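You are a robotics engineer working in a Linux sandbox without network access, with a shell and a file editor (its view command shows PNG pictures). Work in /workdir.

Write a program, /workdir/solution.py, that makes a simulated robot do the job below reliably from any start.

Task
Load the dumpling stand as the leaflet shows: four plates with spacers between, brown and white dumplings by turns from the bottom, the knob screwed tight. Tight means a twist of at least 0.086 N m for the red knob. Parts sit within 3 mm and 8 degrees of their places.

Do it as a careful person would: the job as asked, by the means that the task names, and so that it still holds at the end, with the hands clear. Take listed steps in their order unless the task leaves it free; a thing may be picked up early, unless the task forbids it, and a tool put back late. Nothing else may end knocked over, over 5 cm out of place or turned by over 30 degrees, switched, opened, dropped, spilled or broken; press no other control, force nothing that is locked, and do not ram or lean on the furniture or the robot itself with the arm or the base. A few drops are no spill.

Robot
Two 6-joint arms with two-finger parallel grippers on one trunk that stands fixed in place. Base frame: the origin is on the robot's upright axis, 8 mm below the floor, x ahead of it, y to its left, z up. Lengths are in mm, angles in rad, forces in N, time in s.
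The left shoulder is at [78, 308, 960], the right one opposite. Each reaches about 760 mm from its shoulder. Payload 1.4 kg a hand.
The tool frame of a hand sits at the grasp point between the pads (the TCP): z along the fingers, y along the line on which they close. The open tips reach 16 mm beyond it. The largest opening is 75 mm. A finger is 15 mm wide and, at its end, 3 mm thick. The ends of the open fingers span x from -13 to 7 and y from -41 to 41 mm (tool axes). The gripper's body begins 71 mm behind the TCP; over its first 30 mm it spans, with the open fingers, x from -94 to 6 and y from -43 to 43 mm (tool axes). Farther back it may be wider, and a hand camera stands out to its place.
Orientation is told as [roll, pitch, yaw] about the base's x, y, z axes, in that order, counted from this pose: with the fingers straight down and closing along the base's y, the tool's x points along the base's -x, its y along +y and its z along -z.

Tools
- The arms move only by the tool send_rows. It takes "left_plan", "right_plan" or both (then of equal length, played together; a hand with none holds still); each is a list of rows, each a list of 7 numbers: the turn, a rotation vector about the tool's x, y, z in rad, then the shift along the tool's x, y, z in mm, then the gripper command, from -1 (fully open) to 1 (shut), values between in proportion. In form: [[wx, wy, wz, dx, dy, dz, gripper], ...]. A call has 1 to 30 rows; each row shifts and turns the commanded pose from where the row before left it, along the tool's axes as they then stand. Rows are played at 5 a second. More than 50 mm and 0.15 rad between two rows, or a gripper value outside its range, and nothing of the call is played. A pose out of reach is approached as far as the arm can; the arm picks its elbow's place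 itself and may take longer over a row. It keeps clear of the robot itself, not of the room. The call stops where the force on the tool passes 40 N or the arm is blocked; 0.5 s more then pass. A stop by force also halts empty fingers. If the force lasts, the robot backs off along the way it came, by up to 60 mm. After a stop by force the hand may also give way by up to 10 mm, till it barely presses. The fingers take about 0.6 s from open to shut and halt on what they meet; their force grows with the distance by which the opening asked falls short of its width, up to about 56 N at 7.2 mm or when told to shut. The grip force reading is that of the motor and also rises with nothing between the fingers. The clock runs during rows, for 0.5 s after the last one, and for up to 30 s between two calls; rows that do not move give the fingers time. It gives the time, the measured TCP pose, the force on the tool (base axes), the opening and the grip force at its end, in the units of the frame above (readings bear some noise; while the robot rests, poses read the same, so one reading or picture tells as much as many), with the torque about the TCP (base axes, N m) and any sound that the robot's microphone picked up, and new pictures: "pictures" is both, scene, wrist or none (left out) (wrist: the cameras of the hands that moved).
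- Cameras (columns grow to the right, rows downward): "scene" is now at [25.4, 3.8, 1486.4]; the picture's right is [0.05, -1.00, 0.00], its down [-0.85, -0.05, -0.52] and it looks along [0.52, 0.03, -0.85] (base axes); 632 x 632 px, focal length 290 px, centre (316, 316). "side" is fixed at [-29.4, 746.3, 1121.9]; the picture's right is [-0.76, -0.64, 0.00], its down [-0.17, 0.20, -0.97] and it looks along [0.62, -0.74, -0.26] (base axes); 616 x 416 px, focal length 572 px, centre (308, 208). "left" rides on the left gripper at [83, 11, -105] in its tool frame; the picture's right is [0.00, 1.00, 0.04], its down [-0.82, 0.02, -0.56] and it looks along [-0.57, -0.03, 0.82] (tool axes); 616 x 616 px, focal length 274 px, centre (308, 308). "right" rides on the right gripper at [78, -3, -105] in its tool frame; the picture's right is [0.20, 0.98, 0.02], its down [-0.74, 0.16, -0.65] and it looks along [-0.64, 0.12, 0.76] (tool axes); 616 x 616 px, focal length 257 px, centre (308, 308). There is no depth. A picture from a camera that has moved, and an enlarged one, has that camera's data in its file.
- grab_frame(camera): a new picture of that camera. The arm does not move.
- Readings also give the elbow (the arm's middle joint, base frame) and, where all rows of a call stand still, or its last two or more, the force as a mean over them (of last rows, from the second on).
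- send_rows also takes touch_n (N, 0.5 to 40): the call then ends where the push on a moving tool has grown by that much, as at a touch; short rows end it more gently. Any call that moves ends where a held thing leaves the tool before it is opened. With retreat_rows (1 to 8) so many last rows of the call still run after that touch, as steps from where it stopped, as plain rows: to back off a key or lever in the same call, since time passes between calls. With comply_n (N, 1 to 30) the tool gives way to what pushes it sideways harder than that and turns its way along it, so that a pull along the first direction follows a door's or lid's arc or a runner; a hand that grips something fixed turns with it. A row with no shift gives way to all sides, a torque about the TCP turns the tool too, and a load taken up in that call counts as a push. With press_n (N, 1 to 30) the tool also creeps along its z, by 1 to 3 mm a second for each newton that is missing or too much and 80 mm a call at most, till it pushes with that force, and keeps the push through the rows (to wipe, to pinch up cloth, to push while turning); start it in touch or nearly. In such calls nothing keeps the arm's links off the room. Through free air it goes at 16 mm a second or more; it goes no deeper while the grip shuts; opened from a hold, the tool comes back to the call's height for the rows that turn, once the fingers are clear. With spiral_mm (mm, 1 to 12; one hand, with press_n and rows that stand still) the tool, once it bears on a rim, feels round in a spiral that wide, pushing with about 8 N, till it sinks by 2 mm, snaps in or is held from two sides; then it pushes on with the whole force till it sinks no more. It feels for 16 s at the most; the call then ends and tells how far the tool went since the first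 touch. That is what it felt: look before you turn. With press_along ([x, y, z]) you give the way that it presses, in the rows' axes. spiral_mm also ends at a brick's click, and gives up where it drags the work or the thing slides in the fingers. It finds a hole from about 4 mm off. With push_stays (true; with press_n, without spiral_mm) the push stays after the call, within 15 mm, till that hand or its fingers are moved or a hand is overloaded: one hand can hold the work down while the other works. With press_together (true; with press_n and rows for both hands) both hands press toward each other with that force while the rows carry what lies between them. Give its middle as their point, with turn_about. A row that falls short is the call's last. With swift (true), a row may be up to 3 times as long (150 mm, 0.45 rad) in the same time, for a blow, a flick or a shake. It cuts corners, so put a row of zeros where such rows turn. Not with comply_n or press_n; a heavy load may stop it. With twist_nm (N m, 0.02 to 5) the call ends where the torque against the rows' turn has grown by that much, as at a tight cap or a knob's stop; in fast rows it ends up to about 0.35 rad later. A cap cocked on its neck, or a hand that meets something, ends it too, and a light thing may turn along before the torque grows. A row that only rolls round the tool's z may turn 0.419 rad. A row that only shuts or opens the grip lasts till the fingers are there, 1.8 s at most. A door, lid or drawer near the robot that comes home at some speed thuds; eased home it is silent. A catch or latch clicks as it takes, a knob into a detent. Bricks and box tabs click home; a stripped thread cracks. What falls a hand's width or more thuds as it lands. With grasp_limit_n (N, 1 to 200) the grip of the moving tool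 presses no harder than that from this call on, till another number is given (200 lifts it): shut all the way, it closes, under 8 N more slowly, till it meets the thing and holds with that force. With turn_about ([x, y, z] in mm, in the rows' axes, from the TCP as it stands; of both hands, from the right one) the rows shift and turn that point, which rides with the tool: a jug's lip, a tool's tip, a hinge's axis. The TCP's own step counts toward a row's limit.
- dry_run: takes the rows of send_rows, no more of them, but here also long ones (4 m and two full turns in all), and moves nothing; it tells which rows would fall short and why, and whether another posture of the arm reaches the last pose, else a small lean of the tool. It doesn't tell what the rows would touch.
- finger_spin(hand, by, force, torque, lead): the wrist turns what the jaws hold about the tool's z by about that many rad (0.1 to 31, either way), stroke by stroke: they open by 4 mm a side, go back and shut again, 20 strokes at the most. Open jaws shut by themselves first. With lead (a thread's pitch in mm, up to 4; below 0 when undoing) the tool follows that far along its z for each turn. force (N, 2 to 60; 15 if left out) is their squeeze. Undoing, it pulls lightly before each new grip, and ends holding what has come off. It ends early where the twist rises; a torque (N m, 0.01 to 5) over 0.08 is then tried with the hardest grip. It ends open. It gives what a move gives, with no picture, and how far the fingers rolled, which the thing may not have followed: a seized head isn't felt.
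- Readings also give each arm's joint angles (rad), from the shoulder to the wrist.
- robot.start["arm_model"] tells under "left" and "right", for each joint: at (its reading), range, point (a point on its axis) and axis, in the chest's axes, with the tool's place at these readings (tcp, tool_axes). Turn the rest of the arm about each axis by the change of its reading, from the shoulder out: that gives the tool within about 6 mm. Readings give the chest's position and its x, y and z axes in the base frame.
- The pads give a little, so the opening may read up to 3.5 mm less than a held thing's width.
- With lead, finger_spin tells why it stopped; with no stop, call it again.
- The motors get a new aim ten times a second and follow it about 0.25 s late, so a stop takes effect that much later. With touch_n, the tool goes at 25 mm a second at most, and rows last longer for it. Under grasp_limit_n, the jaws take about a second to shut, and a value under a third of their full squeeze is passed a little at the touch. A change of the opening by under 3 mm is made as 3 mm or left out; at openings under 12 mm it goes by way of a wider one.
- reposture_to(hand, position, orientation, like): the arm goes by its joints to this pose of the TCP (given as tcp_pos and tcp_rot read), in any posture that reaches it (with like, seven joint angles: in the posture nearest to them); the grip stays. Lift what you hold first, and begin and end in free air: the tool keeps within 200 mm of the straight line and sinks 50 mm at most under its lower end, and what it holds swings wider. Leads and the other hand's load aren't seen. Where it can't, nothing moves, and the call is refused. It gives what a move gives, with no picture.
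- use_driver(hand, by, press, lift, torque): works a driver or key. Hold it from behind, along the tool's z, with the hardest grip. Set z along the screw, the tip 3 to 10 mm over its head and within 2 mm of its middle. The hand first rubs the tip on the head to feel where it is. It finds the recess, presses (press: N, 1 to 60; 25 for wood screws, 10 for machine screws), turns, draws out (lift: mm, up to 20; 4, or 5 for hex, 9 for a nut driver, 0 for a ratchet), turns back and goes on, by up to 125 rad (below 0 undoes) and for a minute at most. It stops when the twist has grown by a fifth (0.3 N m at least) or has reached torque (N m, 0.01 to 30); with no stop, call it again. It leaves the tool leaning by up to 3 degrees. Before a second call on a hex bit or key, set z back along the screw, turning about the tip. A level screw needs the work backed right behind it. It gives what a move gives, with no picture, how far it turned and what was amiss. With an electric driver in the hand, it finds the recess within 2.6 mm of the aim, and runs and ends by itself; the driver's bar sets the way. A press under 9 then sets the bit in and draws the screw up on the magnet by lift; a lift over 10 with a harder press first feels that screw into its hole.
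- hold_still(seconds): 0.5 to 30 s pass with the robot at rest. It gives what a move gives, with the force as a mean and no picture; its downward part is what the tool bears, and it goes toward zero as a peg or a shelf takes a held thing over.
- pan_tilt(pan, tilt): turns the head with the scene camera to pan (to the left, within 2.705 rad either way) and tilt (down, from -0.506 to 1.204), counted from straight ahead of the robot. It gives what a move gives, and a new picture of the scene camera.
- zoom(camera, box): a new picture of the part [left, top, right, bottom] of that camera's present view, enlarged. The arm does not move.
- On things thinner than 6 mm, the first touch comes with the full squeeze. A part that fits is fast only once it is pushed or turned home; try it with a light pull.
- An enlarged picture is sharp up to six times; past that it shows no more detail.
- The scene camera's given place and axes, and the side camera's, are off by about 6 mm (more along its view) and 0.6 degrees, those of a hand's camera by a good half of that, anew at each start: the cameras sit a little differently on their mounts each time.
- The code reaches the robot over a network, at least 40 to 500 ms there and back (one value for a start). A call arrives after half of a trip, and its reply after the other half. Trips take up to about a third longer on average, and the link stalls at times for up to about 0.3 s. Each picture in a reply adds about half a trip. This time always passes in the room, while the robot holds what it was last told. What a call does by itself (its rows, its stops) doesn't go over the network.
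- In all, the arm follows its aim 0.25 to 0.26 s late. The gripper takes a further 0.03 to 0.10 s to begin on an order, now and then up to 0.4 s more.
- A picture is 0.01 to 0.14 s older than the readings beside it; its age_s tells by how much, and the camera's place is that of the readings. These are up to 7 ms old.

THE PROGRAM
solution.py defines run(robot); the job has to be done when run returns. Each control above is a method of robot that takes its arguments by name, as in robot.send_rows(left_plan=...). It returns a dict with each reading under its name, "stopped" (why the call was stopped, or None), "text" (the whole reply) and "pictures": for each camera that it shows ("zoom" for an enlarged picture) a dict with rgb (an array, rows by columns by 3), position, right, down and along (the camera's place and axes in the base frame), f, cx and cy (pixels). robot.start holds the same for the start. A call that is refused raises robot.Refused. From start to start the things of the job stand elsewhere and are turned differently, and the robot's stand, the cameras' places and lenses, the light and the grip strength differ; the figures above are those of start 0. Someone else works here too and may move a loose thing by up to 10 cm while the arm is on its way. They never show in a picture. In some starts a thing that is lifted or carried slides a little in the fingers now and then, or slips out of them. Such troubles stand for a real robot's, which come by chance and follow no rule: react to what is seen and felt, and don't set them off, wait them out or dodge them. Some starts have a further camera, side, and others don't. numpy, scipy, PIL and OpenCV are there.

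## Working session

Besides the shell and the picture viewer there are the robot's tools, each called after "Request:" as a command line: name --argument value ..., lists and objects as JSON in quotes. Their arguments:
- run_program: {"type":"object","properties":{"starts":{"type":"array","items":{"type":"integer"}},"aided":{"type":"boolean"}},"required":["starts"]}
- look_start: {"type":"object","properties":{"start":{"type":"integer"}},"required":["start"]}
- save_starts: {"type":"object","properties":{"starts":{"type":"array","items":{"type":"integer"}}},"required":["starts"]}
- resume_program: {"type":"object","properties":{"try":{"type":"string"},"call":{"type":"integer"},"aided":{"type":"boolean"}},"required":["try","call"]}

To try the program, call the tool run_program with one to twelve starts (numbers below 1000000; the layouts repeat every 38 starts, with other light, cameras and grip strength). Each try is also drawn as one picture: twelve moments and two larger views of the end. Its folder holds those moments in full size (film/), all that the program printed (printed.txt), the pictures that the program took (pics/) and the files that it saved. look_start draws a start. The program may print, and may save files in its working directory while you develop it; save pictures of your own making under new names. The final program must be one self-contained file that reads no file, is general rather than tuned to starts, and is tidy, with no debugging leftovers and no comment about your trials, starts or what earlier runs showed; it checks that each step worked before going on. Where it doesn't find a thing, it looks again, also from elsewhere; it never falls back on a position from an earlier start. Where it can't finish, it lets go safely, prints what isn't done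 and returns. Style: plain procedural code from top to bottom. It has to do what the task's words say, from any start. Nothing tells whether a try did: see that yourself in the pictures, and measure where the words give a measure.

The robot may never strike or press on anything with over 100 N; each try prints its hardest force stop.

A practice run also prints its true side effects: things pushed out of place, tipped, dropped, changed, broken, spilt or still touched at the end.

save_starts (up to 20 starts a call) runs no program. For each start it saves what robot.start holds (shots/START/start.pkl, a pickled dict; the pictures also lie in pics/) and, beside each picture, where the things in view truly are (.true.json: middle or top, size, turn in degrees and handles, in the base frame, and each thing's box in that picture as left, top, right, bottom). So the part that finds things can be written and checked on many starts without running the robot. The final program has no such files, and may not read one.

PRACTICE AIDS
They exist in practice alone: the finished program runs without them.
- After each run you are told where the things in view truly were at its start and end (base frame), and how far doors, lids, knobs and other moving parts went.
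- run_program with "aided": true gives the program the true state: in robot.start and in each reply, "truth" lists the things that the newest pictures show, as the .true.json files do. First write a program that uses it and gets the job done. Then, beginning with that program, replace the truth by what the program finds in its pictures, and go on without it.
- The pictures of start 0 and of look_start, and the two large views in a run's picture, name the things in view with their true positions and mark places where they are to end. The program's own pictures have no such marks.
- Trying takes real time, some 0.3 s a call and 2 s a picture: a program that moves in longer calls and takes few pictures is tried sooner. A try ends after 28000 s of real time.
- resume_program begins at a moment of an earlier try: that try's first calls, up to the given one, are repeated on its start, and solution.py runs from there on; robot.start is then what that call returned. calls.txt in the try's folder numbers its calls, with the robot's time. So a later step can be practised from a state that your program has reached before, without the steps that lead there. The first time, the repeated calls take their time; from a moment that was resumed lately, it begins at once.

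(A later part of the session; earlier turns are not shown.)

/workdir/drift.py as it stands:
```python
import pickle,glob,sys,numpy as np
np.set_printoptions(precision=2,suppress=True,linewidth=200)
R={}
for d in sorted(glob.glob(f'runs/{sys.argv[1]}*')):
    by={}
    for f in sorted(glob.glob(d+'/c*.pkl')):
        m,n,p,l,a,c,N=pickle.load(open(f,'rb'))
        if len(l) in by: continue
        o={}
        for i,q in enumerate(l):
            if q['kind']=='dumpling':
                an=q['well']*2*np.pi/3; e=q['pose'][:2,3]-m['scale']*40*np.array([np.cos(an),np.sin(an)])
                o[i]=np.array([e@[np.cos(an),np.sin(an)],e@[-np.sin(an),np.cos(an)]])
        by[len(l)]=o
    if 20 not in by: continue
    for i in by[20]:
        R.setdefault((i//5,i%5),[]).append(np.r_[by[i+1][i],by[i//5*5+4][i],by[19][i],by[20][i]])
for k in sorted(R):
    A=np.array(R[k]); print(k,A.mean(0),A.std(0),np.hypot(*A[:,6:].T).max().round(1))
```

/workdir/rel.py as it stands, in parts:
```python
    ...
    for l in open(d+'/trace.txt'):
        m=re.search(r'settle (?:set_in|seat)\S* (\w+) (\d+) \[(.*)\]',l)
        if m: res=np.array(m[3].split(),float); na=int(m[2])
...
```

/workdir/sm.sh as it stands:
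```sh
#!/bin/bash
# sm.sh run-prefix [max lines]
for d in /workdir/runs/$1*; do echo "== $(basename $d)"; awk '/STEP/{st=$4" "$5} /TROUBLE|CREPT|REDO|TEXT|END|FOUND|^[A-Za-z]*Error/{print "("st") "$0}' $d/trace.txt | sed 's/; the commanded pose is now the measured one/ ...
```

Request:
run_program --starts '[25,63,58,59,60,61,62,64,65,40,41,45]' --aided true

```text
start 25: the program ran to its end; ended at 3020 s after 1945 calls; force stops 0; side effects: none; picture: runs/054_start25/film.png
truly, at the start (base frame, mm): stand foot middle [478.0, -217.0, 848.0], turned 70.0 degrees; steamer plate middle [507.0, -14.0, 764.0], turned -71.0 degrees; brown dumpling middle [376.0, -558.0, 775.0], turned -75.0 degrees; brown dumpling middle [300.0, -530.0, 775.0], turned 47.0 degrees; brown dumpling middle [248.0, -515.0, 775.0], turned 74.0 degrees; black spacer middle [321.0, -113.0, 763.0], turned -152.0 degrees; steamer plate middle [540.0, 143.0, 764.0], turned 95.0 degrees; white dumpling middle [415.0, -419.0, 775.0], turned -38.0 degrees; white dumpling middle [348.0, -404.0, 775.0], turned 116.0 degrees; white dumpling middle [264.0, -388.0, 775.0], turned -72.0 degrees; black spacer middle [323.0, -153.0, 763.0], turned -161.0 degrees; steamer plate middle [357.0, 2.0, 764.0], turned -70.0 degrees; brown dumpling middle [379.0, -499.0, 775.0], turned -131.0 degrees; brown dumpling middle [317.0, -479.0, 775.0], turned 141.0 degrees; brown dumpling middle [245.0, -466.0, 775.0], turned 110.0 degrees; black spacer middle [294.0, -229.0, 763.0], turned -44.0 degrees
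truly, at the end (base frame, mm): stand foot middle [471.0, -210.0, 848.0], turned 49.0 degrees; steamer plate middle [470.0, -210.0, 917.0], turned 82.0 degrees; brown dumpling middle [508.0, -217.0, 791.0], turned -164.0 degrees; brown dumpling middle [509.0, -213.0, 881.0], turned -6.0 degrees; brown dumpling middle [447.0, -241.0, 881.0], turned -40.0 degrees; black spacer middle [471.0, -210.0, 804.0], turned -169.0 degrees; steamer plate middle [471.0, -211.0, 782.0], turned -40.0 degrees; white dumpling middle [459.0, -173.0, 836.0], turned -98.0 degrees; white dumpling middle [508.0, -215.0, 926.0], turned 23.0 degrees; white dumpling middle [447.0, -241.0, 926.0], turned 28.0 degrees; black spacer middle [471.0, -210.0, 849.0], turned 68.0 degrees; steamer plate middle [471.0, -210.0, 872.0], turned -156.0 degrees; brown dumpling middle [457.0, -174.0, 791.0], turned -154.0 degrees; brown dumpling middle [445.0, -241.0, 791.0], turned -127.0 degrees; brown dumpling middle [457.0, -174.0, 881.0], turned -169.0 degrees; black spacer middle [471.0, -210.0, 894.0], turned -127.0 degrees

start 63: the program ran to its end; ended at 2760 s after 1538 calls; force stops 0; side effects: none; picture: runs/054_start63/film.png
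truly, at the start (base frame, mm): stand foot middle [478.0, -217.0, 848.0], turned 70.0 degrees; steamer plate middle [507.0, -14.0, 764.0], turned -71.0 degrees; brown dumpling middle [376.0, -558.0, 775.0], turned -75.0 degrees; brown dumpling middle [300.0, -530.0, 775.0], turned 47.0 degrees; brown dumpling middle [248.0, -515.0, 775.0], turned 74.0 degrees; black spacer middle [321.0, -113.0, 763.0], turned -152.0 degrees; steamer plate middle [540.0, 143.0, 764.0], turned 95.0 degrees; white dumpling middle [415.0, -419.0, 775.0], turned -38.0 degrees; white dumpling middle [348.0, -404.0, 775.0], turned 116.0 degrees; white dumpling middle [264.0, -388.0, 775.0], turned -72.0 degrees; black spacer middle [323.0, -153.0, 763.0], turned -161.0 degrees; steamer plate middle [357.0, 2.0, 764.0], turned -70.0 degrees; brown dumpling middle [379.0, -499.0, 775.0], turned -131.0 degrees; brown dumpling middle [317.0, -479.0, 775.0], turned 141.0 degrees; brown dumpling middle [245.0, -466.0, 775.0], turned 110.0 degrees; black spacer middle [294.0, -229.0, 763.0], turned -44.0 degrees
truly, at the end (base frame, mm): stand foot middle [476.0, -210.0, 848.0], turned 46.0 degrees; steamer plate middle [475.0, -210.0, 917.0], turned 79.0 degrees; brown dumpling middle [514.0, -217.0, 791.0], turned -160.0 degrees; brown dumpling middle [515.0, -216.0, 881.0], turned 10.0 degrees; brown dumpling middle [465.0, -171.0, 881.0], turned -153.0 degrees; black spacer middle [477.0, -210.0, 804.0], turned 178.0 degrees; steamer plate middle [476.0, -210.0, 827.0], turned -43.0 degrees; white dumpling middle [514.0, -217.0, 926.0], turned -158.0 degrees; white dumpling middle [464.0, -173.0, 836.0], turned 129.0 degrees; white dumpling middle [462.0, -173.0, 926.0], turned -7.0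 degrees; black spacer middle [477.0, -210.0, 849.0], turned 55.0 degrees; steamer plate middle [476.0, -209.0, 872.0], turned -162.0 degrees; brown dumpling middle [463.0, -174.0, 791.0], turned -155.0 degrees; brown dumpling middle [450.0, -240.0, 791.0], turned -120.0 degrees; brown dumpling middle [450.0, -239.0, 881.0], turned 53.0 degrees; black spacer middle [476.0, -210.0, 894.0], turned -49.0 degrees

start 58: the program ran to its end; ended at 2050 s after 1511 calls; force stops 0; side effects: none; picture: runs/054_start58/film.png
truly, at the start (base frame, mm): stand foot middle [572.0, -150.0, 843.0], turned -107.0 degrees; steamer plate middle [628.0, 26.0, 761.0], turned 174.0 degrees; brown dumpling middle [551.0, -492.0, 771.0], turned 39.0 degrees; brown dumpling middle [473.0, -483.0, 771.0], turned -42.0 degrees; brown dumpling middle [413.0, -471.0, 771.0], turned 87.0 degrees; black spacer middle [461.0, -66.0, 760.0], turned -155.0 degrees; steamer plate middle [671.0, 173.0, 761.0], turned -60.0 degrees; white dumpling middle [542.0, -330.0, 771.0], turned 141.0 degrees; white dumpling middle [480.0, -350.0, 771.0], turned 34.0 degrees; white dumpling middle [430.0, -324.0, 771.0], turned 109.0 degrees; black spacer middle [465.0, -116.0, 760.0], turned 12.0 degrees; steamer plate middle [484.0, 41.0, 761.0], turned -93.0 degrees; brown dumpling middle [541.0, -415.0, 771.0], turned -23.0 degrees; brown dumpling middle [479.0, -421.0, 771.0], turned 78.0 degrees; brown dumpling middle [423.0, -420.0, 771.0], turned -133.0 degrees; black spacer middle [436.0, -182.0, 760.0], turned -110.0 degrees
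truly, at the end (base frame, mm): stand foot middle [559.0, -116.0, 843.0], turned -115.0 degrees; steamer plate middle [560.0, -116.0, 910.0], turned -24.0 degrees; brown dumpling middle [542.0, -151.0, 875.0], turned 94.0 degrees; brown dumpling middle [536.0, -85.0, 787.0], turned -32.0 degrees; brown dumpling middle [538.0, -85.0, 875.0], turned 103.0 degrees; black spacer middle [560.0, -116.0, 844.0], turned -172.0 degrees; steamer plate middle [559.0, -117.0, 822.0], turned 96.0 degrees; white dumpling middle [544.0, -150.0, 919.0], turned 170.0 degrees; white dumpling middle [537.0, -86.0, 831.0], turned 23.0 degrees; white dumpling middle [543.0, -151.0, 831.0], turned 127.0 degrees; black spacer middle [559.0, -116.0, 800.0], turned 5.0 degrees; steamer plate middle [559.0, -117.0, 778.0], turned 97.0 degrees; brown dumpling middle [545.0, -152.0, 787.0], turned 55.0 degrees; brown dumpling middle [598.0, -112.0, 787.0], turned -36.0 degrees; brown dumpling middle [598.0, -112.0, 875.0], turned 143.0 degrees; black spacer middle [560.0, -116.0, 888.0], turned -169.0 degrees

start 59: the program ran to its end; ended at 2196 s after 1386 calls; force stops 0; side effects: none; picture: runs/054_start59/film.png
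truly, at the start (base frame, mm): stand foot middle [515.0, -98.0, 840.0], turned -101.0 degrees; steamer plate middle [589.0, 66.0, 761.0], turned 20.0 degrees; brown dumpling middle [430.0, -431.0, 771.0], turned 120.0 degrees; brown dumpling middle [372.0, -405.0, 771.0], turned 10.0 degrees; brown dumpling middle [308.0, -367.0, 771.0], turned -47.0 degrees; black spacer middle [414.0, -28.0, 760.0], turned -137.0 degrees; steamer plate middle [619.0, 209.0, 761.0], turned -65.0 degrees; white dumpling middle [466.0, -297.0, 771.0], turned 106.0 degrees; white dumpling middle [410.0, -288.0, 771.0], turned 149.0 degrees; white dumpling middle [369.0, -264.0, 771.0], turned 108.0 degrees; black spacer middle [398.0, -82.0, 760.0], turned -48.0 degrees; steamer plate middle [436.0, 83.0, 761.0], turned -111.0 degrees; brown dumpling middle [434.0, -362.0, 771.0], turned 176.0 degrees; brown dumpling middle [392.0, -332.0, 771.0], turned -88.0 degrees; brown dumpling middle [324.0, -319.0, 771.0], turned 160.0 degrees; black spacer middle [401.0, -126.0, 760.0], turned -106.0 degrees
truly, at the end (base frame, mm): stand foot middle [514.0, -99.0, 840.0], turned -99.0 degrees; steamer plate middle [514.0, -99.0, 820.0], turned -129.0 degrees; brown dumpling middle [510.0, -135.0, 786.0], turned -155.0 degrees; brown dumpling middle [547.0, -86.0, 786.0], turned -81.0 degrees; brown dumpling middle [486.0, -75.0, 872.0], turned -41.0 degrees; black spacer middle [514.0, -98.0, 799.0], turned -155.0 degrees; steamer plate middle [514.0, -99.0, 906.0], turned 114.0 degrees; white dumpling middle [508.0, -136.0, 829.0], turned -173.0 degrees; white dumpling middle [483.0, -78.0, 915.0], turned 167.0 degrees; white dumpling middle [510.0, -137.0, 915.0], turned 126.0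 degrees; black spacer middle [515.0, -99.0, 842.0], turned -29.0 degrees; steamer plate middle [514.0, -99.0, 777.0], turned 113.0 degrees; brown dumpling middle [483.0, -77.0, 786.0], turned 177.0 degrees; brown dumpling middle [550.0, -87.0, 872.0], turned 103.0 degrees; brown dumpling middle [506.0, -137.0, 872.0], turned -104.0 degrees; black spacer middle [514.0, -99.0, 885.0], turned -150.0 degrees

start 60: the program ran to its end; ended at 2475 s after 1608 calls; force stops 0; side effects: none; picture: runs/054_start60/film.png
truly, at the start (base frame, mm): stand foot middle [583.0, 80.0, 840.0], turned 164.0 degrees; steamer plate middle [580.0, 253.0, 755.0], turned 69.0 degrees; brown dumpling middle [589.0, -260.0, 765.0], turned -121.0 degrees; brown dumpling middle [530.0, -259.0, 765.0], turned 179.0 degrees; brown dumpling middle [448.0, -270.0, 765.0], turned 147.0 degrees; black spacer middle [433.0, 141.0, 754.0], turned -104.0 degrees; steamer plate middle [585.0, 413.0, 755.0], turned 95.0 degrees; white dumpling middle [580.0, -140.0, 765.0], turned 126.0 degrees; white dumpling middle [528.0, -121.0, 765.0], turned 56.0 degrees; white dumpling middle [457.0, -141.0, 765.0], turned -135.0 degrees; black spacer middle [446.0, 89.0, 754.0], turned -19.0 degrees; steamer plate middle [424.0, 249.0, 755.0], turned -26.0 degrees; brown dumpling middle [591.0, -210.0, 765.0], turned -71.0 degrees; brown dumpling middle [514.0, -204.0, 765.0], turned -114.0 degrees; brown dumpling middle [462.0, -192.0, 765.0], turned -11.0 degrees; black spacer middle [430.0, 17.0, 754.0], turned -110.0 degrees
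truly, at the end (base frame, mm): stand foot middle [587.0, 75.0, 840.0], turned 164.0 degrees; steamer plate middle [587.0, 75.0, 864.0], turned 121.0 degrees; brown dumpling middle [588.0, 36.0, 873.0], turned -26.0 degrees; brown dumpling middle [591.0, 34.0, 782.0], turned -134.0 degrees; brown dumpling middle [619.0, 99.0, 782.0], turned 40.0 degrees; black spacer middle [587.0, 75.0, 795.0], turned -102.0 degrees; steamer plate middle [587.0, 75.0, 909.0], turned 125.0 degrees; white dumpling middle [589.0, 37.0, 919.0], turned -107.0 degrees; white dumpling middle [553.0, 94.0, 828.0], turned 23.0 degrees; white dumpling middle [619.0, 96.0, 919.0], turned 110.0 degrees; black spacer middle [587.0, 76.0, 841.0], turned -56.0 degrees; steamer plate middle [587.0, 75.0, 818.0], turned 121.0 degrees; brown dumpling middle [621.0, 96.0, 873.0], turned -179.0 degrees; brown dumpling middle [551.0, 89.0, 782.0], turned -97.0 degrees; brown dumpling middle [554.0, 94.0, 873.0], turned -51.0 degrees; black spacer middle [587.0, 76.0, 887.0], turned -105.0 degrees

start 61: the program ran to its end; ended at 2113 s after 1489 calls; force stops 0; side effects: none; picture: runs/054_start61/film.png
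truly, at the start (base frame, mm): stand foot middle [524.0, -77.0, 846.0], turned -108.0 degrees; steamer plate middle [595.0, 116.0, 763.0], turned -117.0 degrees; brown dumpling middle [553.0, -412.0, 774.0], turned 178.0 degrees; brown dumpling middle [498.0, -404.0, 774.0], turned 60.0 degrees; brown dumpling middle [445.0, -406.0, 774.0], turned -17.0 degrees; black spacer middle [436.0, -1.0, 762.0], turned -119.0 degrees; steamer plate middle [598.0, 283.0, 763.0], turned 117.0 degrees; white dumpling middle [559.0, -299.0, 774.0], turned -86.0 degrees; white dumpling middle [498.0, -291.0, 774.0], turned 80.0 degrees; white dumpling middle [439.0, -296.0, 774.0], turned 45.0 degrees; black spacer middle [437.0, -67.0, 762.0], turned 67.0 degrees; steamer plate middle [440.0, 132.0, 763.0], turned 153.0 degrees; brown dumpling middle [567.0, -351.0, 774.0], turned -20.0 degrees; brown dumpling middle [493.0, -355.0, 774.0], turned 145.0 degrees; brown dumpling middle [426.0, -350.0, 774.0], turned 164.0 degrees; black spacer middle [432.0, -124.0, 762.0], turned -128.0 degrees
truly, at the end (base frame, mm): stand foot middle [526.0, -80.0, 846.0], turned -124.0 degrees; steamer plate middle [526.0, -80.0, 825.0], turned 95.0 degrees; brown dumpling middle [512.0, -117.0, 790.0], turned -124.0 degrees; brown dumpling middle [509.0, -115.0, 879.0], turned 96.0 degrees; brown dumpling middle [502.0, -51.0, 790.0], turned -6.0 degrees; black spacer middle [526.0, -80.0, 847.0], turned -156.0 degrees; steamer plate middle [526.0, -80.0, 870.0], turned -24.0 degrees; white dumpling middle [563.0, -72.0, 923.0], turned 143.0 degrees; white dumpling middle [503.0, -49.0, 834.0], turned 70.0 degrees; white dumpling middle [510.0, -115.0, 834.0], turned 67.0 degrees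; black spacer middle [526.0, -79.0, 803.0], turned 69.0 degrees; steamer plate middle [526.0, -81.0, 780.0], turned -21.0 degrees; brown dumpling middle [564.0, -74.0, 879.0], turned -168.0 degrees; brown dumpling middle [503.0, -48.0, 879.0], turned 171.0 degrees; brown dumpling middle [564.0, -75.0, 790.0], turned 39.0 degrees; black spacer middle [527.0, -81.0, 892.0], turned -158.0 degrees

start 62: the program ran to its end; ended at 2194 s after 1588 calls; force stops 0; side effects: none; picture: runs/054_start62/film.png
truly, at the start (base frame, mm): stand foot middle [425.0, -97.0, 844.0], turned -110.0 degrees; steamer plate middle [501.0, 61.0, 764.0], turned -146.0 degrees; brown dumpling middle [454.0, -441.0, 774.0], turned -140.0 degrees; brown dumpling middle [388.0, -421.0, 774.0], turned -110.0 degrees; brown dumpling middle [336.0, -417.0, 774.0], turned -109.0 degrees; black spacer middle [343.0, -41.0, 763.0], turned 134.0 degrees; steamer plate middle [513.0, 214.0, 764.0], turned 68.0 degrees; white dumpling middle [456.0, -290.0, 774.0], turned -90.0 degrees; white dumpling middle [390.0, -287.0, 774.0], turned -64.0 degrees; white dumpling middle [338.0, -293.0, 774.0], turned -85.0 degrees; black spacer middle [340.0, -86.0, 763.0], turned -106.0 degrees; steamer plate middle [358.0, 68.0, 764.0], turned 5.0 degrees; brown dumpling middle [450.0, -375.0, 774.0], turned -22.0 degrees; brown dumpling middle [390.0, -370.0, 774.0], turned 57.0 degrees; brown dumpling middle [324.0, -368.0, 774.0], turned 24.0 degrees; black spacer middle [329.0, -147.0, 763.0], turned 27.0 degrees
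truly, at the end (base frame, mm): stand foot middle [431.0, -85.0, 844.0], turned -132.0 degrees; steamer plate middle [431.0, -85.0, 824.0], turned 95.0 degrees; brown dumpling middle [468.0, -81.0, 790.0], turned 89.0 degrees; brown dumpling middle [467.0, -82.0, 876.0], turned 133.0 degrees; brown dumpling middle [410.0, -54.0, 876.0], turned -59.0 degrees; black spacer middle [431.0, -85.0, 846.0], turned 106.0 degrees; steamer plate middle [430.0, -85.0, 867.0], turned -147.0 degrees; white dumpling middle [416.0, -119.0, 833.0], turned -43.0 degrees; white dumpling middle [409.0, -57.0, 833.0], turned -67.0 degrees; white dumpling middle [416.0, -117.0, 919.0], turned -112.0 degrees; black spacer middle [430.0, -85.0, 803.0], turned -100.0 degrees; steamer plate middle [430.0, -85.0, 781.0], turned -146.0 degrees; brown dumpling middle [414.0, -119.0, 790.0], turned 50.0 degrees; brown dumpling middle [409.0, -55.0, 790.0], turned 68.0 degrees; brown dumpling middle [413.0, -119.0, 876.0], turned 115.0 degrees; black spacer middle [431.0, -85.0, 889.0], turned -52.0 degrees

start 64: the program ran to its end; ended at 2146 s after 1584 calls; force stops 0; side effects: none; picture: runs/054_start64/film.png
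truly, at the start (base frame, mm): stand foot middle [539.0, 117.0, 833.0], turned -84.0 degrees; steamer plate middle [557.0, 322.0, 753.0], turned -110.0 degrees; brown dumpling middle [630.0, -219.0, 763.0], turned 70.0 degrees; brown dumpling middle [572.0, -243.0, 763.0], turned 8.0 degrees; brown dumpling middle [514.0, -252.0, 763.0], turned 64.0 degrees; black spacer middle [416.0, 169.0, 752.0], turned -106.0 degrees; steamer plate middle [509.0, 466.0, 753.0], turned 53.0 degrees; white dumpling middle [605.0, -98.0, 763.0], turned -41.0 degrees; white dumpling middle [560.0, -118.0, 763.0], turned -43.0 degrees; white dumpling middle [504.0, -130.0, 763.0], turned 172.0 degrees; black spacer middle [435.0, 114.0, 752.0], turned -168.0 degrees; steamer plate middle [394.0, 272.0, 753.0], turned 125.0 degrees; brown dumpling middle [633.0, -160.0, 763.0], turned -4.0 degrees; brown dumpling middle [572.0, -183.0, 763.0], turned -51.0 degrees; brown dumpling middle [496.0, -182.0, 763.0], turned 143.0 degrees; black spacer middle [483.0, 48.0, 752.0], turned 45.0 degrees
truly, at the end (base frame, mm): stand foot middle [525.0, 153.0, 833.0], turned -97.0 degrees; steamer plate middle [525.0, 153.0, 856.0], turned 131.0 degrees; brown dumpling middle [533.0, 116.0, 865.0], turned 141.0 degrees; brown dumpling middle [490.0, 163.0, 779.0], turned 32.0 degrees; brown dumpling middle [534.0, 117.0, 779.0], turned 125.0 degrees; black spacer middle [525.0, 154.0, 835.0], turned -97.0 degrees; steamer plate middle [525.0, 153.0, 813.0], turned -108.0 degrees; white dumpling middle [533.0, 116.0, 908.0], turned -27.0 degrees; white dumpling middle [552.0, 179.0, 822.0], turned -159.0 degrees; white dumpling middle [552.0, 179.0, 908.0], turned 63.0 degrees; black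 spacer middle [525.0, 153.0, 792.0], turned -171.0 degrees; steamer plate middle [525.0, 153.0, 770.0], turned 13.0 degrees; brown dumpling middle [490.0, 164.0, 865.0], turned 19.0 degrees; brown dumpling middle [552.0, 178.0, 779.0], turned -153.0 degrees; brown dumpling middle [553.0, 178.0, 865.0], turned 33.0 degrees; black spacer middle [525.0, 153.0, 878.0], turned 16.0 degrees

start 65: the program ran to its end; ended at 2340 s after 1671 calls; force stops 0; side effects: none; picture: runs/054_start65/film.png
truly, at the start (base frame, mm): stand foot middle [444.0, 73.0, 839.0], turned -90.0 degrees; steamer plate middle [468.0, 264.0, 754.0], turned -115.0 degrees; brown dumpling middle [409.0, -110.0, 764.0], turned 29.0 degrees; brown dumpling middle [471.0, -96.0, 764.0], turned 152.0 degrees; brown dumpling middle [546.0, -97.0, 764.0], turned -154.0 degrees; black spacer middle [353.0, 113.0, 753.0], turned 165.0 degrees; steamer plate middle [425.0, 413.0, 754.0], turned -48.0 degrees; white dumpling middle [431.0, -236.0, 764.0], turned -40.0 degrees; white dumpling middle [515.0, -219.0, 764.0], turned 70.0 degrees; white dumpling middle [579.0, -209.0, 764.0], turned 66.0 degrees; black spacer middle [370.0, 41.0, 753.0], turned 28.0 degrees; steamer plate middle [324.0, 206.0, 754.0], turned -162.0 degrees; brown dumpling middle [426.0, -166.0, 764.0], turned 5.0 degrees; brown dumpling middle [496.0, -151.0, 764.0], turned 60.0 degrees; brown dumpling middle [554.0, -149.0, 764.0], turned -172.0 degrees; black spacer middle [389.0, -19.0, 753.0], turned -153.0 degrees
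truly, at the end (base frame, mm): stand foot middle [459.0, 85.0, 839.0], turned -112.0 degrees; steamer plate middle [459.0, 86.0, 817.0], turned 111.0 degrees; brown dumpling middle [454.0, 46.0, 781.0], turned 48.0 degrees; brown dumpling middle [428.0, 109.0, 781.0], turned 133.0 degrees; brown dumpling middle [453.0, 47.0, 872.0], turned -150.0 degrees; black spacer middle [459.0, 86.0, 840.0], turned 149.0 degrees; steamer plate middle [459.0, 85.0, 772.0], turned 112.0 degrees; white dumpling middle [495.0, 100.0, 827.0], turned -168.0 degrees; white dumpling middle [427.0, 110.0, 827.0], turned 63.0 degrees; white dumpling middle [452.0, 47.0, 918.0], turned 84.0 degrees; black spacer middle [459.0, 86.0, 794.0], turned 23.0 degrees; steamer plate middle [458.0, 86.0, 863.0], turned 113.0 degrees; brown dumpling middle [496.0, 102.0, 872.0], turned -122.0 degrees; brown dumpling middle [496.0, 100.0, 781.0], turned -76.0 degrees; brown dumpling middle [427.0, 110.0, 872.0], turned 151.0 degrees; black spacer middle [459.0, 86.0, 885.0], turned 163.0 degrees

start 40: the program ran to its end; ended at 2126 s after 1336 calls; force stops 0; side effects: none; picture: runs/054_start40/film.png
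truly, at the start (base frame, mm): stand foot middle [441.0, -99.0, 836.0], turned -100.0 degrees; steamer plate middle [520.0, 76.0, 753.0], turned -120.0 degrees; brown dumpling middle [478.0, -453.0, 763.0], turned -51.0 degrees; brown dumpling middle [411.0, -462.0, 763.0], turned 123.0 degrees; brown dumpling middle [346.0, -452.0, 763.0], turned 135.0 degrees; black spacer middle [356.0, -38.0, 752.0], turned 4.0 degrees; steamer plate middle [520.0, 223.0, 753.0], turned -82.0 degrees; white dumpling middle [496.0, -305.0, 763.0], turned 73.0 degrees; white dumpling middle [418.0, -303.0, 763.0], turned -58.0 degrees; white dumpling middle [358.0, -300.0, 763.0], turned -122.0 degrees; black spacer middle [362.0, -99.0, 752.0], turned 55.0 degrees; steamer plate middle [366.0, 78.0, 753.0], turned -134.0 degrees; brown dumpling middle [501.0, -384.0, 763.0], turned 81.0 degrees; brown dumpling middle [425.0, -370.0, 763.0], turned -171.0 degrees; brown dumpling middle [365.0, -370.0, 763.0], turned -109.0 degrees; black spacer middle [368.0, -153.0, 752.0], turned 26.0 degrees
truly, at the end (base frame, mm): stand foot middle [451.0, -113.0, 836.0], turned -118.0 degrees; steamer plate middle [450.0, -113.0, 815.0], turned 103.0 degrees; brown dumpling middle [424.0, -85.0, 869.0], turned -76.0 degrees; brown dumpling middle [488.0, -103.0, 780.0], turned 13.0 degrees; brown dumpling middle [488.0, -103.0, 869.0], turned 49.0 degrees; black spacer middle [451.0, -112.0, 882.0], turned -14.0 degrees; steamer plate middle [451.0, -113.0, 860.0], turned 104.0 degrees; white dumpling middle [440.0, -150.0, 825.0], turned 88.0 degrees; white dumpling middle [488.0, -103.0, 825.0], turned 174.0 degrees; white dumpling middle [421.0, -87.0, 914.0], turned -154.0 degrees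; black spacer middle [451.0, -112.0, 793.0], turned 62.0 degrees; steamer plate middle [450.0, -113.0, 771.0], turned 104.0 degrees; brown dumpling middle [440.0, -150.0, 869.0], turned 117.0 degrees; brown dumpling middle [422.0, -85.0, 780.0], turned -173.0 degrees; brown dumpling middle [439.0, -151.0, 780.0], turned -7.0 degrees; black spacer middle [451.0, -112.0, 838.0], turned -12.0 degrees

start 41: the program ran to its end; ended at 2006 s after 1399 calls; force stops 0; side effects: none; picture: runs/054_start41/film.png
truly, at the start (base frame, mm): stand foot middle [574.0, 96.0, 842.0], turned -89.0 degrees; steamer plate middle [621.0, 251.0, 759.0], turned -27.0 degrees; brown dumpling middle [452.0, -69.0, 769.0], turned -175.0 degrees; brown dumpling middle [527.0, -76.0, 769.0], turned 7.0 degrees; brown dumpling middle [572.0, -54.0, 769.0], turned -66.0 degrees; black spacer middle [457.0, 132.0, 758.0], turned -126.0 degrees; steamer plate middle [616.0, 400.0, 759.0], turned 75.0 degrees; white dumpling middle [470.0, -216.0, 769.0], turned -13.0 degrees; white dumpling middle [525.0, -211.0, 769.0], turned 117.0 degrees; white dumpling middle [603.0, -185.0, 769.0], turned 131.0 degrees; black spacer middle [466.0, 69.0, 758.0], turned -91.0 degrees; steamer plate middle [456.0, 242.0, 759.0], turned -168.0 degrees; brown dumpling middle [451.0, -135.0, 769.0], turned 117.0 degrees; brown dumpling middle [534.0, -149.0, 769.0], turned 70.0 degrees; brown dumpling middle [598.0, -135.0, 769.0], turned 171.0 degrees; black spacer middle [457.0, 20.0, 758.0], turned -124.0 degrees
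truly, at the end (base frame, mm): stand foot middle [581.0, 110.0, 842.0], turned -109.0 degrees; steamer plate middle [581.0, 110.0, 821.0], turned -134.0 degrees; brown dumpling middle [618.0, 120.0, 786.0], turned 25.0 degrees; brown dumpling middle [552.0, 136.0, 786.0], turned -40.0 degrees; brown dumpling middle [555.0, 137.0, 875.0], turned -105.0 degrees; black spacer middle [582.0, 110.0, 843.0], turned -174.0 degrees; steamer plate middle [580.0, 110.0, 910.0], turned -133.0 degrees; white dumpling middle [618.0, 120.0, 830.0], turned -133.0 degrees; white dumpling middle [553.0, 137.0, 830.0], turned 113.0 degrees; white dumpling middle [616.0, 121.0, 919.0], turned 5.0 degrees; black spacer middle [582.0, 110.0, 888.0], turned -138.0 degrees; steamer plate middle [581.0, 110.0, 865.0], turned -15.0 degrees; brown dumpling middle [618.0, 120.0, 875.0], turned -8.0 degrees; brown dumpling middle [571.0, 73.0, 786.0], turned 87.0 degrees; brown dumpling middle [570.0, 72.0, 875.0], turned -145.0 degrees; black spacer middle [581.0, 111.0, 799.0], turned -158.0 degrees

start 45: the program ran to its end; ended at 2156 s after 1479 calls; force stops 0; side effects: none; picture: runs/054_start45/film.png
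truly, at the start (base frame, mm): stand foot middle [591.0, -19.0, 840.0], turned -97.0 degrees; steamer plate middle [603.0, 211.0, 758.0], turned -111.0 degrees; brown dumpling middle [422.0, -307.0, 768.0], turned 144.0 degrees; brown dumpling middle [424.0, -234.0, 768.0], turned 46.0 degrees; brown dumpling middle [411.0, -179.0, 768.0], turned -20.0 degrees; black spacer middle [434.0, 86.0, 757.0], turned 39.0 degrees; steamer plate middle [586.0, 371.0, 758.0], turned -60.0 degrees; white dumpling middle [526.0, -300.0, 768.0], turned 83.0 degrees; white dumpling middle [546.0, -241.0, 768.0], turned 94.0 degrees; white dumpling middle [534.0, -194.0, 768.0], turned 5.0 degrees; black spacer middle [448.0, 24.0, 757.0], turned 83.0 degrees; steamer plate middle [432.0, 200.0, 758.0], turned 127.0 degrees; brown dumpling middle [474.0, -310.0, 768.0], turned -141.0 degrees; brown dumpling middle [479.0, -228.0, 768.0], turned -147.0 degrees; brown dumpling middle [492.0, -170.0, 768.0], turned 59.0 degrees; black spacer middle [440.0, -40.0, 757.0], turned 143.0 degrees
truly, at the end (base frame, mm): stand foot middle [588.0, -20.0, 840.0], turned -103.0 degrees; steamer plate middle [588.0, -20.0, 819.0], turned 109.0 degrees; brown dumpling middle [624.0, -7.0, 872.0], turned 94.0 degrees; brown dumpling middle [580.0, -56.0, 872.0], turned 86.0 degrees; brown dumpling middle [559.0, 4.0, 784.0], turned -22.0 degrees; black spacer middle [588.0, -19.0, 797.0], turned 27.0 degrees; steamer plate middle [588.0, -19.0, 863.0], turned 109.0 degrees; white dumpling middle [581.0, -57.0, 828.0], turned 150.0 degrees; white dumpling middle [559.0, 3.0, 916.0], turned 89.0 degrees; white dumpling middle [623.0, -7.0, 916.0], turned -73.0 degrees; black spacer middle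 [589.0, -20.0, 885.0], turned 69.0 degrees; steamer plate middle [588.0, -20.0, 775.0], turned -10.0 degrees; brown dumpling middle [560.0, 5.0, 872.0], turned -59.0 degrees; brown dumpling middle [623.0, -7.0, 784.0], turned 101.0 degrees; brown dumpling middle [582.0, -57.0, 784.0], turned 81.0 degrees; black spacer middle [589.0, -19.0, 841.0], turned 125.0 degrees
```

```bash
cd /workdir; ./sm.sh 054 22; cat runs/054*/printed.txt; python3 fin3.py 054; python3 drift.py 054; cp solution.py /tmp/sol.py; sed -i 's/(?:set_in|seat)/(?:set_in|lower_into)/' rel.py; python3 rel.py 054 2>/dev/null | head -5
```

```text
== 054_start25
(0 []) [8 11s] FOUND kn17 0.55 [ 259. -169.  767.] lean 80.02 0.99
(12 dumpling) [744 1090s] FOUND br9 0.42 [ 223. -509.  770.] lean 4.84 0.93
(13 dumpling) [920 1342s] NOTE placed True 2.34 3.53 0.97 REDO
(19 knob) [1295 1850s] FOUND kn17 0.48 [ 368. -335.  768.] lean 81.81 0.98
(19 knob) [1324 1907s] FOUND kn17 0.53 [ 369. -341.  769.] lean 81.90 0.98
(19 knob) [1353 1965s] FOUND kn17 0.53 [ 370. -340.  768.] lean 81.73 0.97
(19 knob) [1382 2022s] FOUND kn17 0.55 [ 368. -340.  768.] lean 81.96 0.99
(19 knob) [1411 2080s] FOUND kn17 0.53 [ 368. -340.  768.] lean 81.90 0.99
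(19 knob) [1411 2080s] ! no knob can be brought to the stand 
(19 knob) [1449 2145s] FOUND kn17 0.51 [ 370. -341.  768.] lean 81.82 0.99
(19 knob) [1480 2205s] FOUND kn17 0.53 [ 368. -340.  768.] lean 81.87 0.98
(19 knob) [1510 2265s] FOUND kn17 0.53 [ 367. -341.  768.] lean 82.04 0.99
(19 knob) [1539 2324s] FOUND kn17 0.53 [ 367. -340.  769.] lean 81.99 0.99
(19 knob) [1569 2383s] FOUND kn17 0.55 [ 367. -340.  768.] lean 81.63 0.98
(19 knob) [1569 2383s] ! no knob can be brought to the stand 
(19 knob) [1608 2448s] FOUND kn17 0.49 [ 438. -355.  767.] lean 81.48 0.95
(19 knob) [1637 2504s] TEXT send_rows ['right hand out of reach, approached as far as the arm can: row 7 (row 7: joint 4 at its end (1 is at the shoul
(19 knob) [1637 2504s] ! the right arm fell short of its aim 
(19 knob) [1642 2509s] TEXT send_rows ['right hand out of reach, approached as far as the arm can: row 3 (row 3: joint 4 at its end (1 is at the shoul
(19 knob) [1642 2509s] ! the right arm fell short of its aim 
(19 knob) [1645 2512s] TEXT send_rows ['right hand out of reach, approached as far as the arm can: row 3 (row 3: joint 4 at its end (1 is at the shoul
(19 knob) [1645 2512s] ! the right arm fell short of its aim 
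== 054_start40
(2 dumpling) [171 292s] FOUND br6 0.50 [ 498. -431.  760.] lean 2.06 0.99
(3 dumpling) [280 474s] TEXT send_rows ['stopped in row 3 (right hand): the held thing left the tool']
(18 dumpling) [1027 1597s] TEXT send_rows ['stopped in row 3 (right hand): the held thing left the tool']
(20 [('wh13',) [1336 2126s] END 20 cpu 118.13
== 054_start41
(13 dumpling) [752 1066s] NOTE placed True 1.50 3.33 0.28 REDO
(20 [('wh16',) [1399 2006s] END 20 cpu 114.60
== 054_start45
(0 []) [8 10s] FOUND br6 0.50 [ 416. -302.  771.] lean 103.23 0.74
(0 []) [8 10s] FOUND br10 0.47 [ 418. -229.  771.] lean 99.74 0.82
(2 dumpling) [132 214s] FOUND br6 0.50 [ 419. -306.  763.] lean 2.11 0.95
(13 dumpling) [753 1083s] FOUND br10 0.43 [ 422. -287.  762.] lean 120.54 1.00
(20 []) [1479 2156s] END 20 cpu 128.22
== 054_start58
(20 []) [1511 2050s] END 20 cpu 122.12
== 054_start59
(12 dumpling) [680 1070s] ! the dumpling is not where it was 
(12 dumpling) [689 1084s] FOUND br6 0.36 [ 406. -355.  766.] lean 2.89 0.93
(16 dumpling) [916 1424s] TEXT send_rows ['stopped in row 3 (right hand): the held thing left the tool']
(20 []) [1386 2196s] END 20 cpu 119.90
== 054_start60
(0 []) [8 10s] FOUND kn17 0.46 [365.  59. 769.] lean 80.05 0.99
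(7 dumpling) [464 704s] ! the held dumpling or the stand is not where it should be 
(8 dumpling) [548 844s] NOTE CREPT 2.22
(10 plate) [690 1038s] ! the fingers did not get hold of the plate 
(10 plate) [702 1058s] FOUND pl3 0.38 [488. 241. 756.] lean 0.26 0.76
(20 []) [1608 2475s] END 20 cpu 143.25
== 054_start61
(1 dumpling) [154 244s] TEXT send_rows ['stopped in row 2 (right hand): the held thing left the tool']
(5 plate) [410 588s] TEXT send_rows ['stopped in row 7 (left hand): the held thing left the tool']
(5 plate) [410 588s] ! the left arm was stopped: stopped in row 7 (left hand): the held thing left the tool 
(5 plate) [423 606s] FOUND pl1 0.41 [584. 137. 761.] lean 0.15 0.79
(6 dumpling) [492 719s] TEXT send_rows ['stopped in row 2 (right hand): the held thing left the tool']
(8 dumpling) [656 935s] TEXT send_rows ['stopped in row 3 (right hand): the held thing left the tool']
(11 dumpling) [799 1123s] TEXT send_rows ['stopped in row 3 (right hand): the held thing left the tool']
(17 dumpling) [1121 1562s] TEXT send_rows ['stopped in row 3 (right hand): the held thing left the tool']
(20 []) [1489 2113s] END 20 cpu 118.71
== 054_start62
(8 dumpling) [494 700s] NOTE CREPT 2.16
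(8 dumpling) [579 820s] NOTE CREPT 2.52
(20 [('wh15',) [1588 2194s] END 20 cpu 142.94
== 054_start63
(0 []) [8 12s] FOUND kn17 0.55 [ 271. -172.  759.] lean 80.02 0.98
(5 plate) [353 649s] TEXT send_rows ['heard: thud']
(10 plate) [640 1120s] FOUND kn17 0.58 [ 273. -172.  763.] lean 81.56 0.99
(20 []) [1538 2760s] END 20 cpu 129.06
== 054_start64
(0 plate) [32 72s] ! the stand is not where it was 
(0 plate) [43 89s] FOUND st4 0.44 [518. 188. 748.] lean 0.14 0.81
(6 dumpling) [492 677s] TEXT send_rows ['stopped in row 2 (right hand): the held thing left the tool']
(18 dumpling) [1237 1606s] ! the held dumpling or the stand is not where it should be 
(20 []) [1584 2146s] END 20 cpu 126.43
== 054_start65
(2 dumpling) [224 348s] TEXT send_rows ['stopped in row 3 (right hand): the held thing left the tool']
(6 dumpling) [452 640s] NOTE placed True 1.53 3.65 0.07 REDO
(7 dumpling) [610 841s] NOTE placed True 2.43 3.51 0.43 REDO
(20 []) [1671 2340s] END 20 cpu 130.89
054_start25 8
054_start40 8
054_start41 6
054_start45 7
054_start58 6
054_start59 6
054_start60 6
054_start61 8
054_start62 8 (0, 0)(-1.7 1.9 T0.0 z9.0 n7)
054_start63 6
054_start64 7
054_start65 8
84 [-0.27  0.12  0.01  9.15] [0.54 0.61 0.03 0.27] [1.3 1.3 1.3 1.4 1.5 1.6 1.6 1.9 1.9 2.6]
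(0, 1) [ 0.04  0.19 -0.1   0.09 -0.03  0.07 -0.1  -0.23] [0.54 0.41 0.5  0.53 0.59 0.74 0.66 0.86] 2.7
(0, 2) [0.22 0.32 0.25 0.33 0.02 0.75 0.17 0.46] [0.36 0.3  0.34 0.35 0.79 0.42 0.55 0.57] 1.9
(0, 3) [ 0.04 -0.11  0.04 -0.11  0.16  0.18  0.08  0.22] [0.48 0.32 0.48 0.32 0.92 0.51 0.6  0.37] 1.1
(1, 1) [ 0.06  0.05 -0.02  0.35 -0.1   0.36 -0.02  0.57] [0.46 0.37 0.66 0.66 0.77 0.7  0.7  0.76] 2.2
(1, 2) [-0.08 -0.09 -0.07 -0.36 -0.08 -0.28 -0.13 -0.2 ] [0.4  0.41 0.42 0.84 0.36 0.74 0.44 0.87] 2.8
(1, 3) [-0.02 -0.1  -0.02 -0.1   0.04 -0.19 -0.09 -0.1 ] [0.41 0.3  0.41 0.3  0.6  0.39 0.62 0.44] 1.3
(2, 1) [0.21 0.21 0.13 0.54 0.07 0.25 0.04 0.24] [0.37 0.4  0.54 0.48 0.55 0.73 0.69 0.66] 1.8
(2, 2) [ 0.15 -0.26  0.08 -0.23  0.06 -0.06 -0.21 -0.06] [0.34 0.35 0.41 0.39 0.42 0.54 0.63 0.65] 1.2
(2, 3) [ 0.12 -0.45  0.12 -0.45  0.27 -0.34  0.22 -0.42] [0.48 0.53 0.48 0.53 0.49 0.48 0.69 0.66] 1.4
(3, 1) [ 0.12  0.26  0.09  0.52  0.09  0.52 -0.19  0.23] [0.29 0.43 0.49 0.54 0.49 0.54 0.53 0.57] 1.7
(3, 2) [ 0.1  -0.18  0.   -0.09  0.   -0.09 -0.01  0.15] [0.46 0.42 0.52 0.45 0.52 0.45 0.51 0.52] 1.4
(3, 3) [ 0.14 -0.32  0.14 -0.32  0.14 -0.32  0.3  -0.45] [0.33 0.26 0.33 0.26 0.33 0.26 0.44 0.35] 1.3
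first t0 12 res [ 0.01 -0.04 -0.01] [0.22 0.15 0.61] final [-0.14 -0.13] [0.61 0.3 ] diff [-0.16 -0.09] [0.52 0.29] corr z -0.44
first 37 res [0.05 0.02 0.2 ] [0.22 0.24 0.48] final [-0.2  -0.02] [0.46 0.34] diff [-0.25 -0.04] [0.41 0.38] corr z -0.34
2nd 51 res [-0.01  0.05  0.08] [0.26 0.19 0.55] final [-0.03  0.03] [0.5  0.35] diff [-0.03 -0.02] [0.47 0.41] corr z 0.04
3rd 48 res [-0.05  0.01 -0.1 ] [0.25 0.21 0.51] final [-0.22  0.12] [0.47 0.35] diff [-0.17  0.11] [0.44 0.36] corr z -0.03
[(1, np.float64(0.088)), (1.2, np.float64(0.027)), (1.4, np.float64(0.007)), (1.6, np.float64(0.0)), (2, np.float64(0.0))]
```

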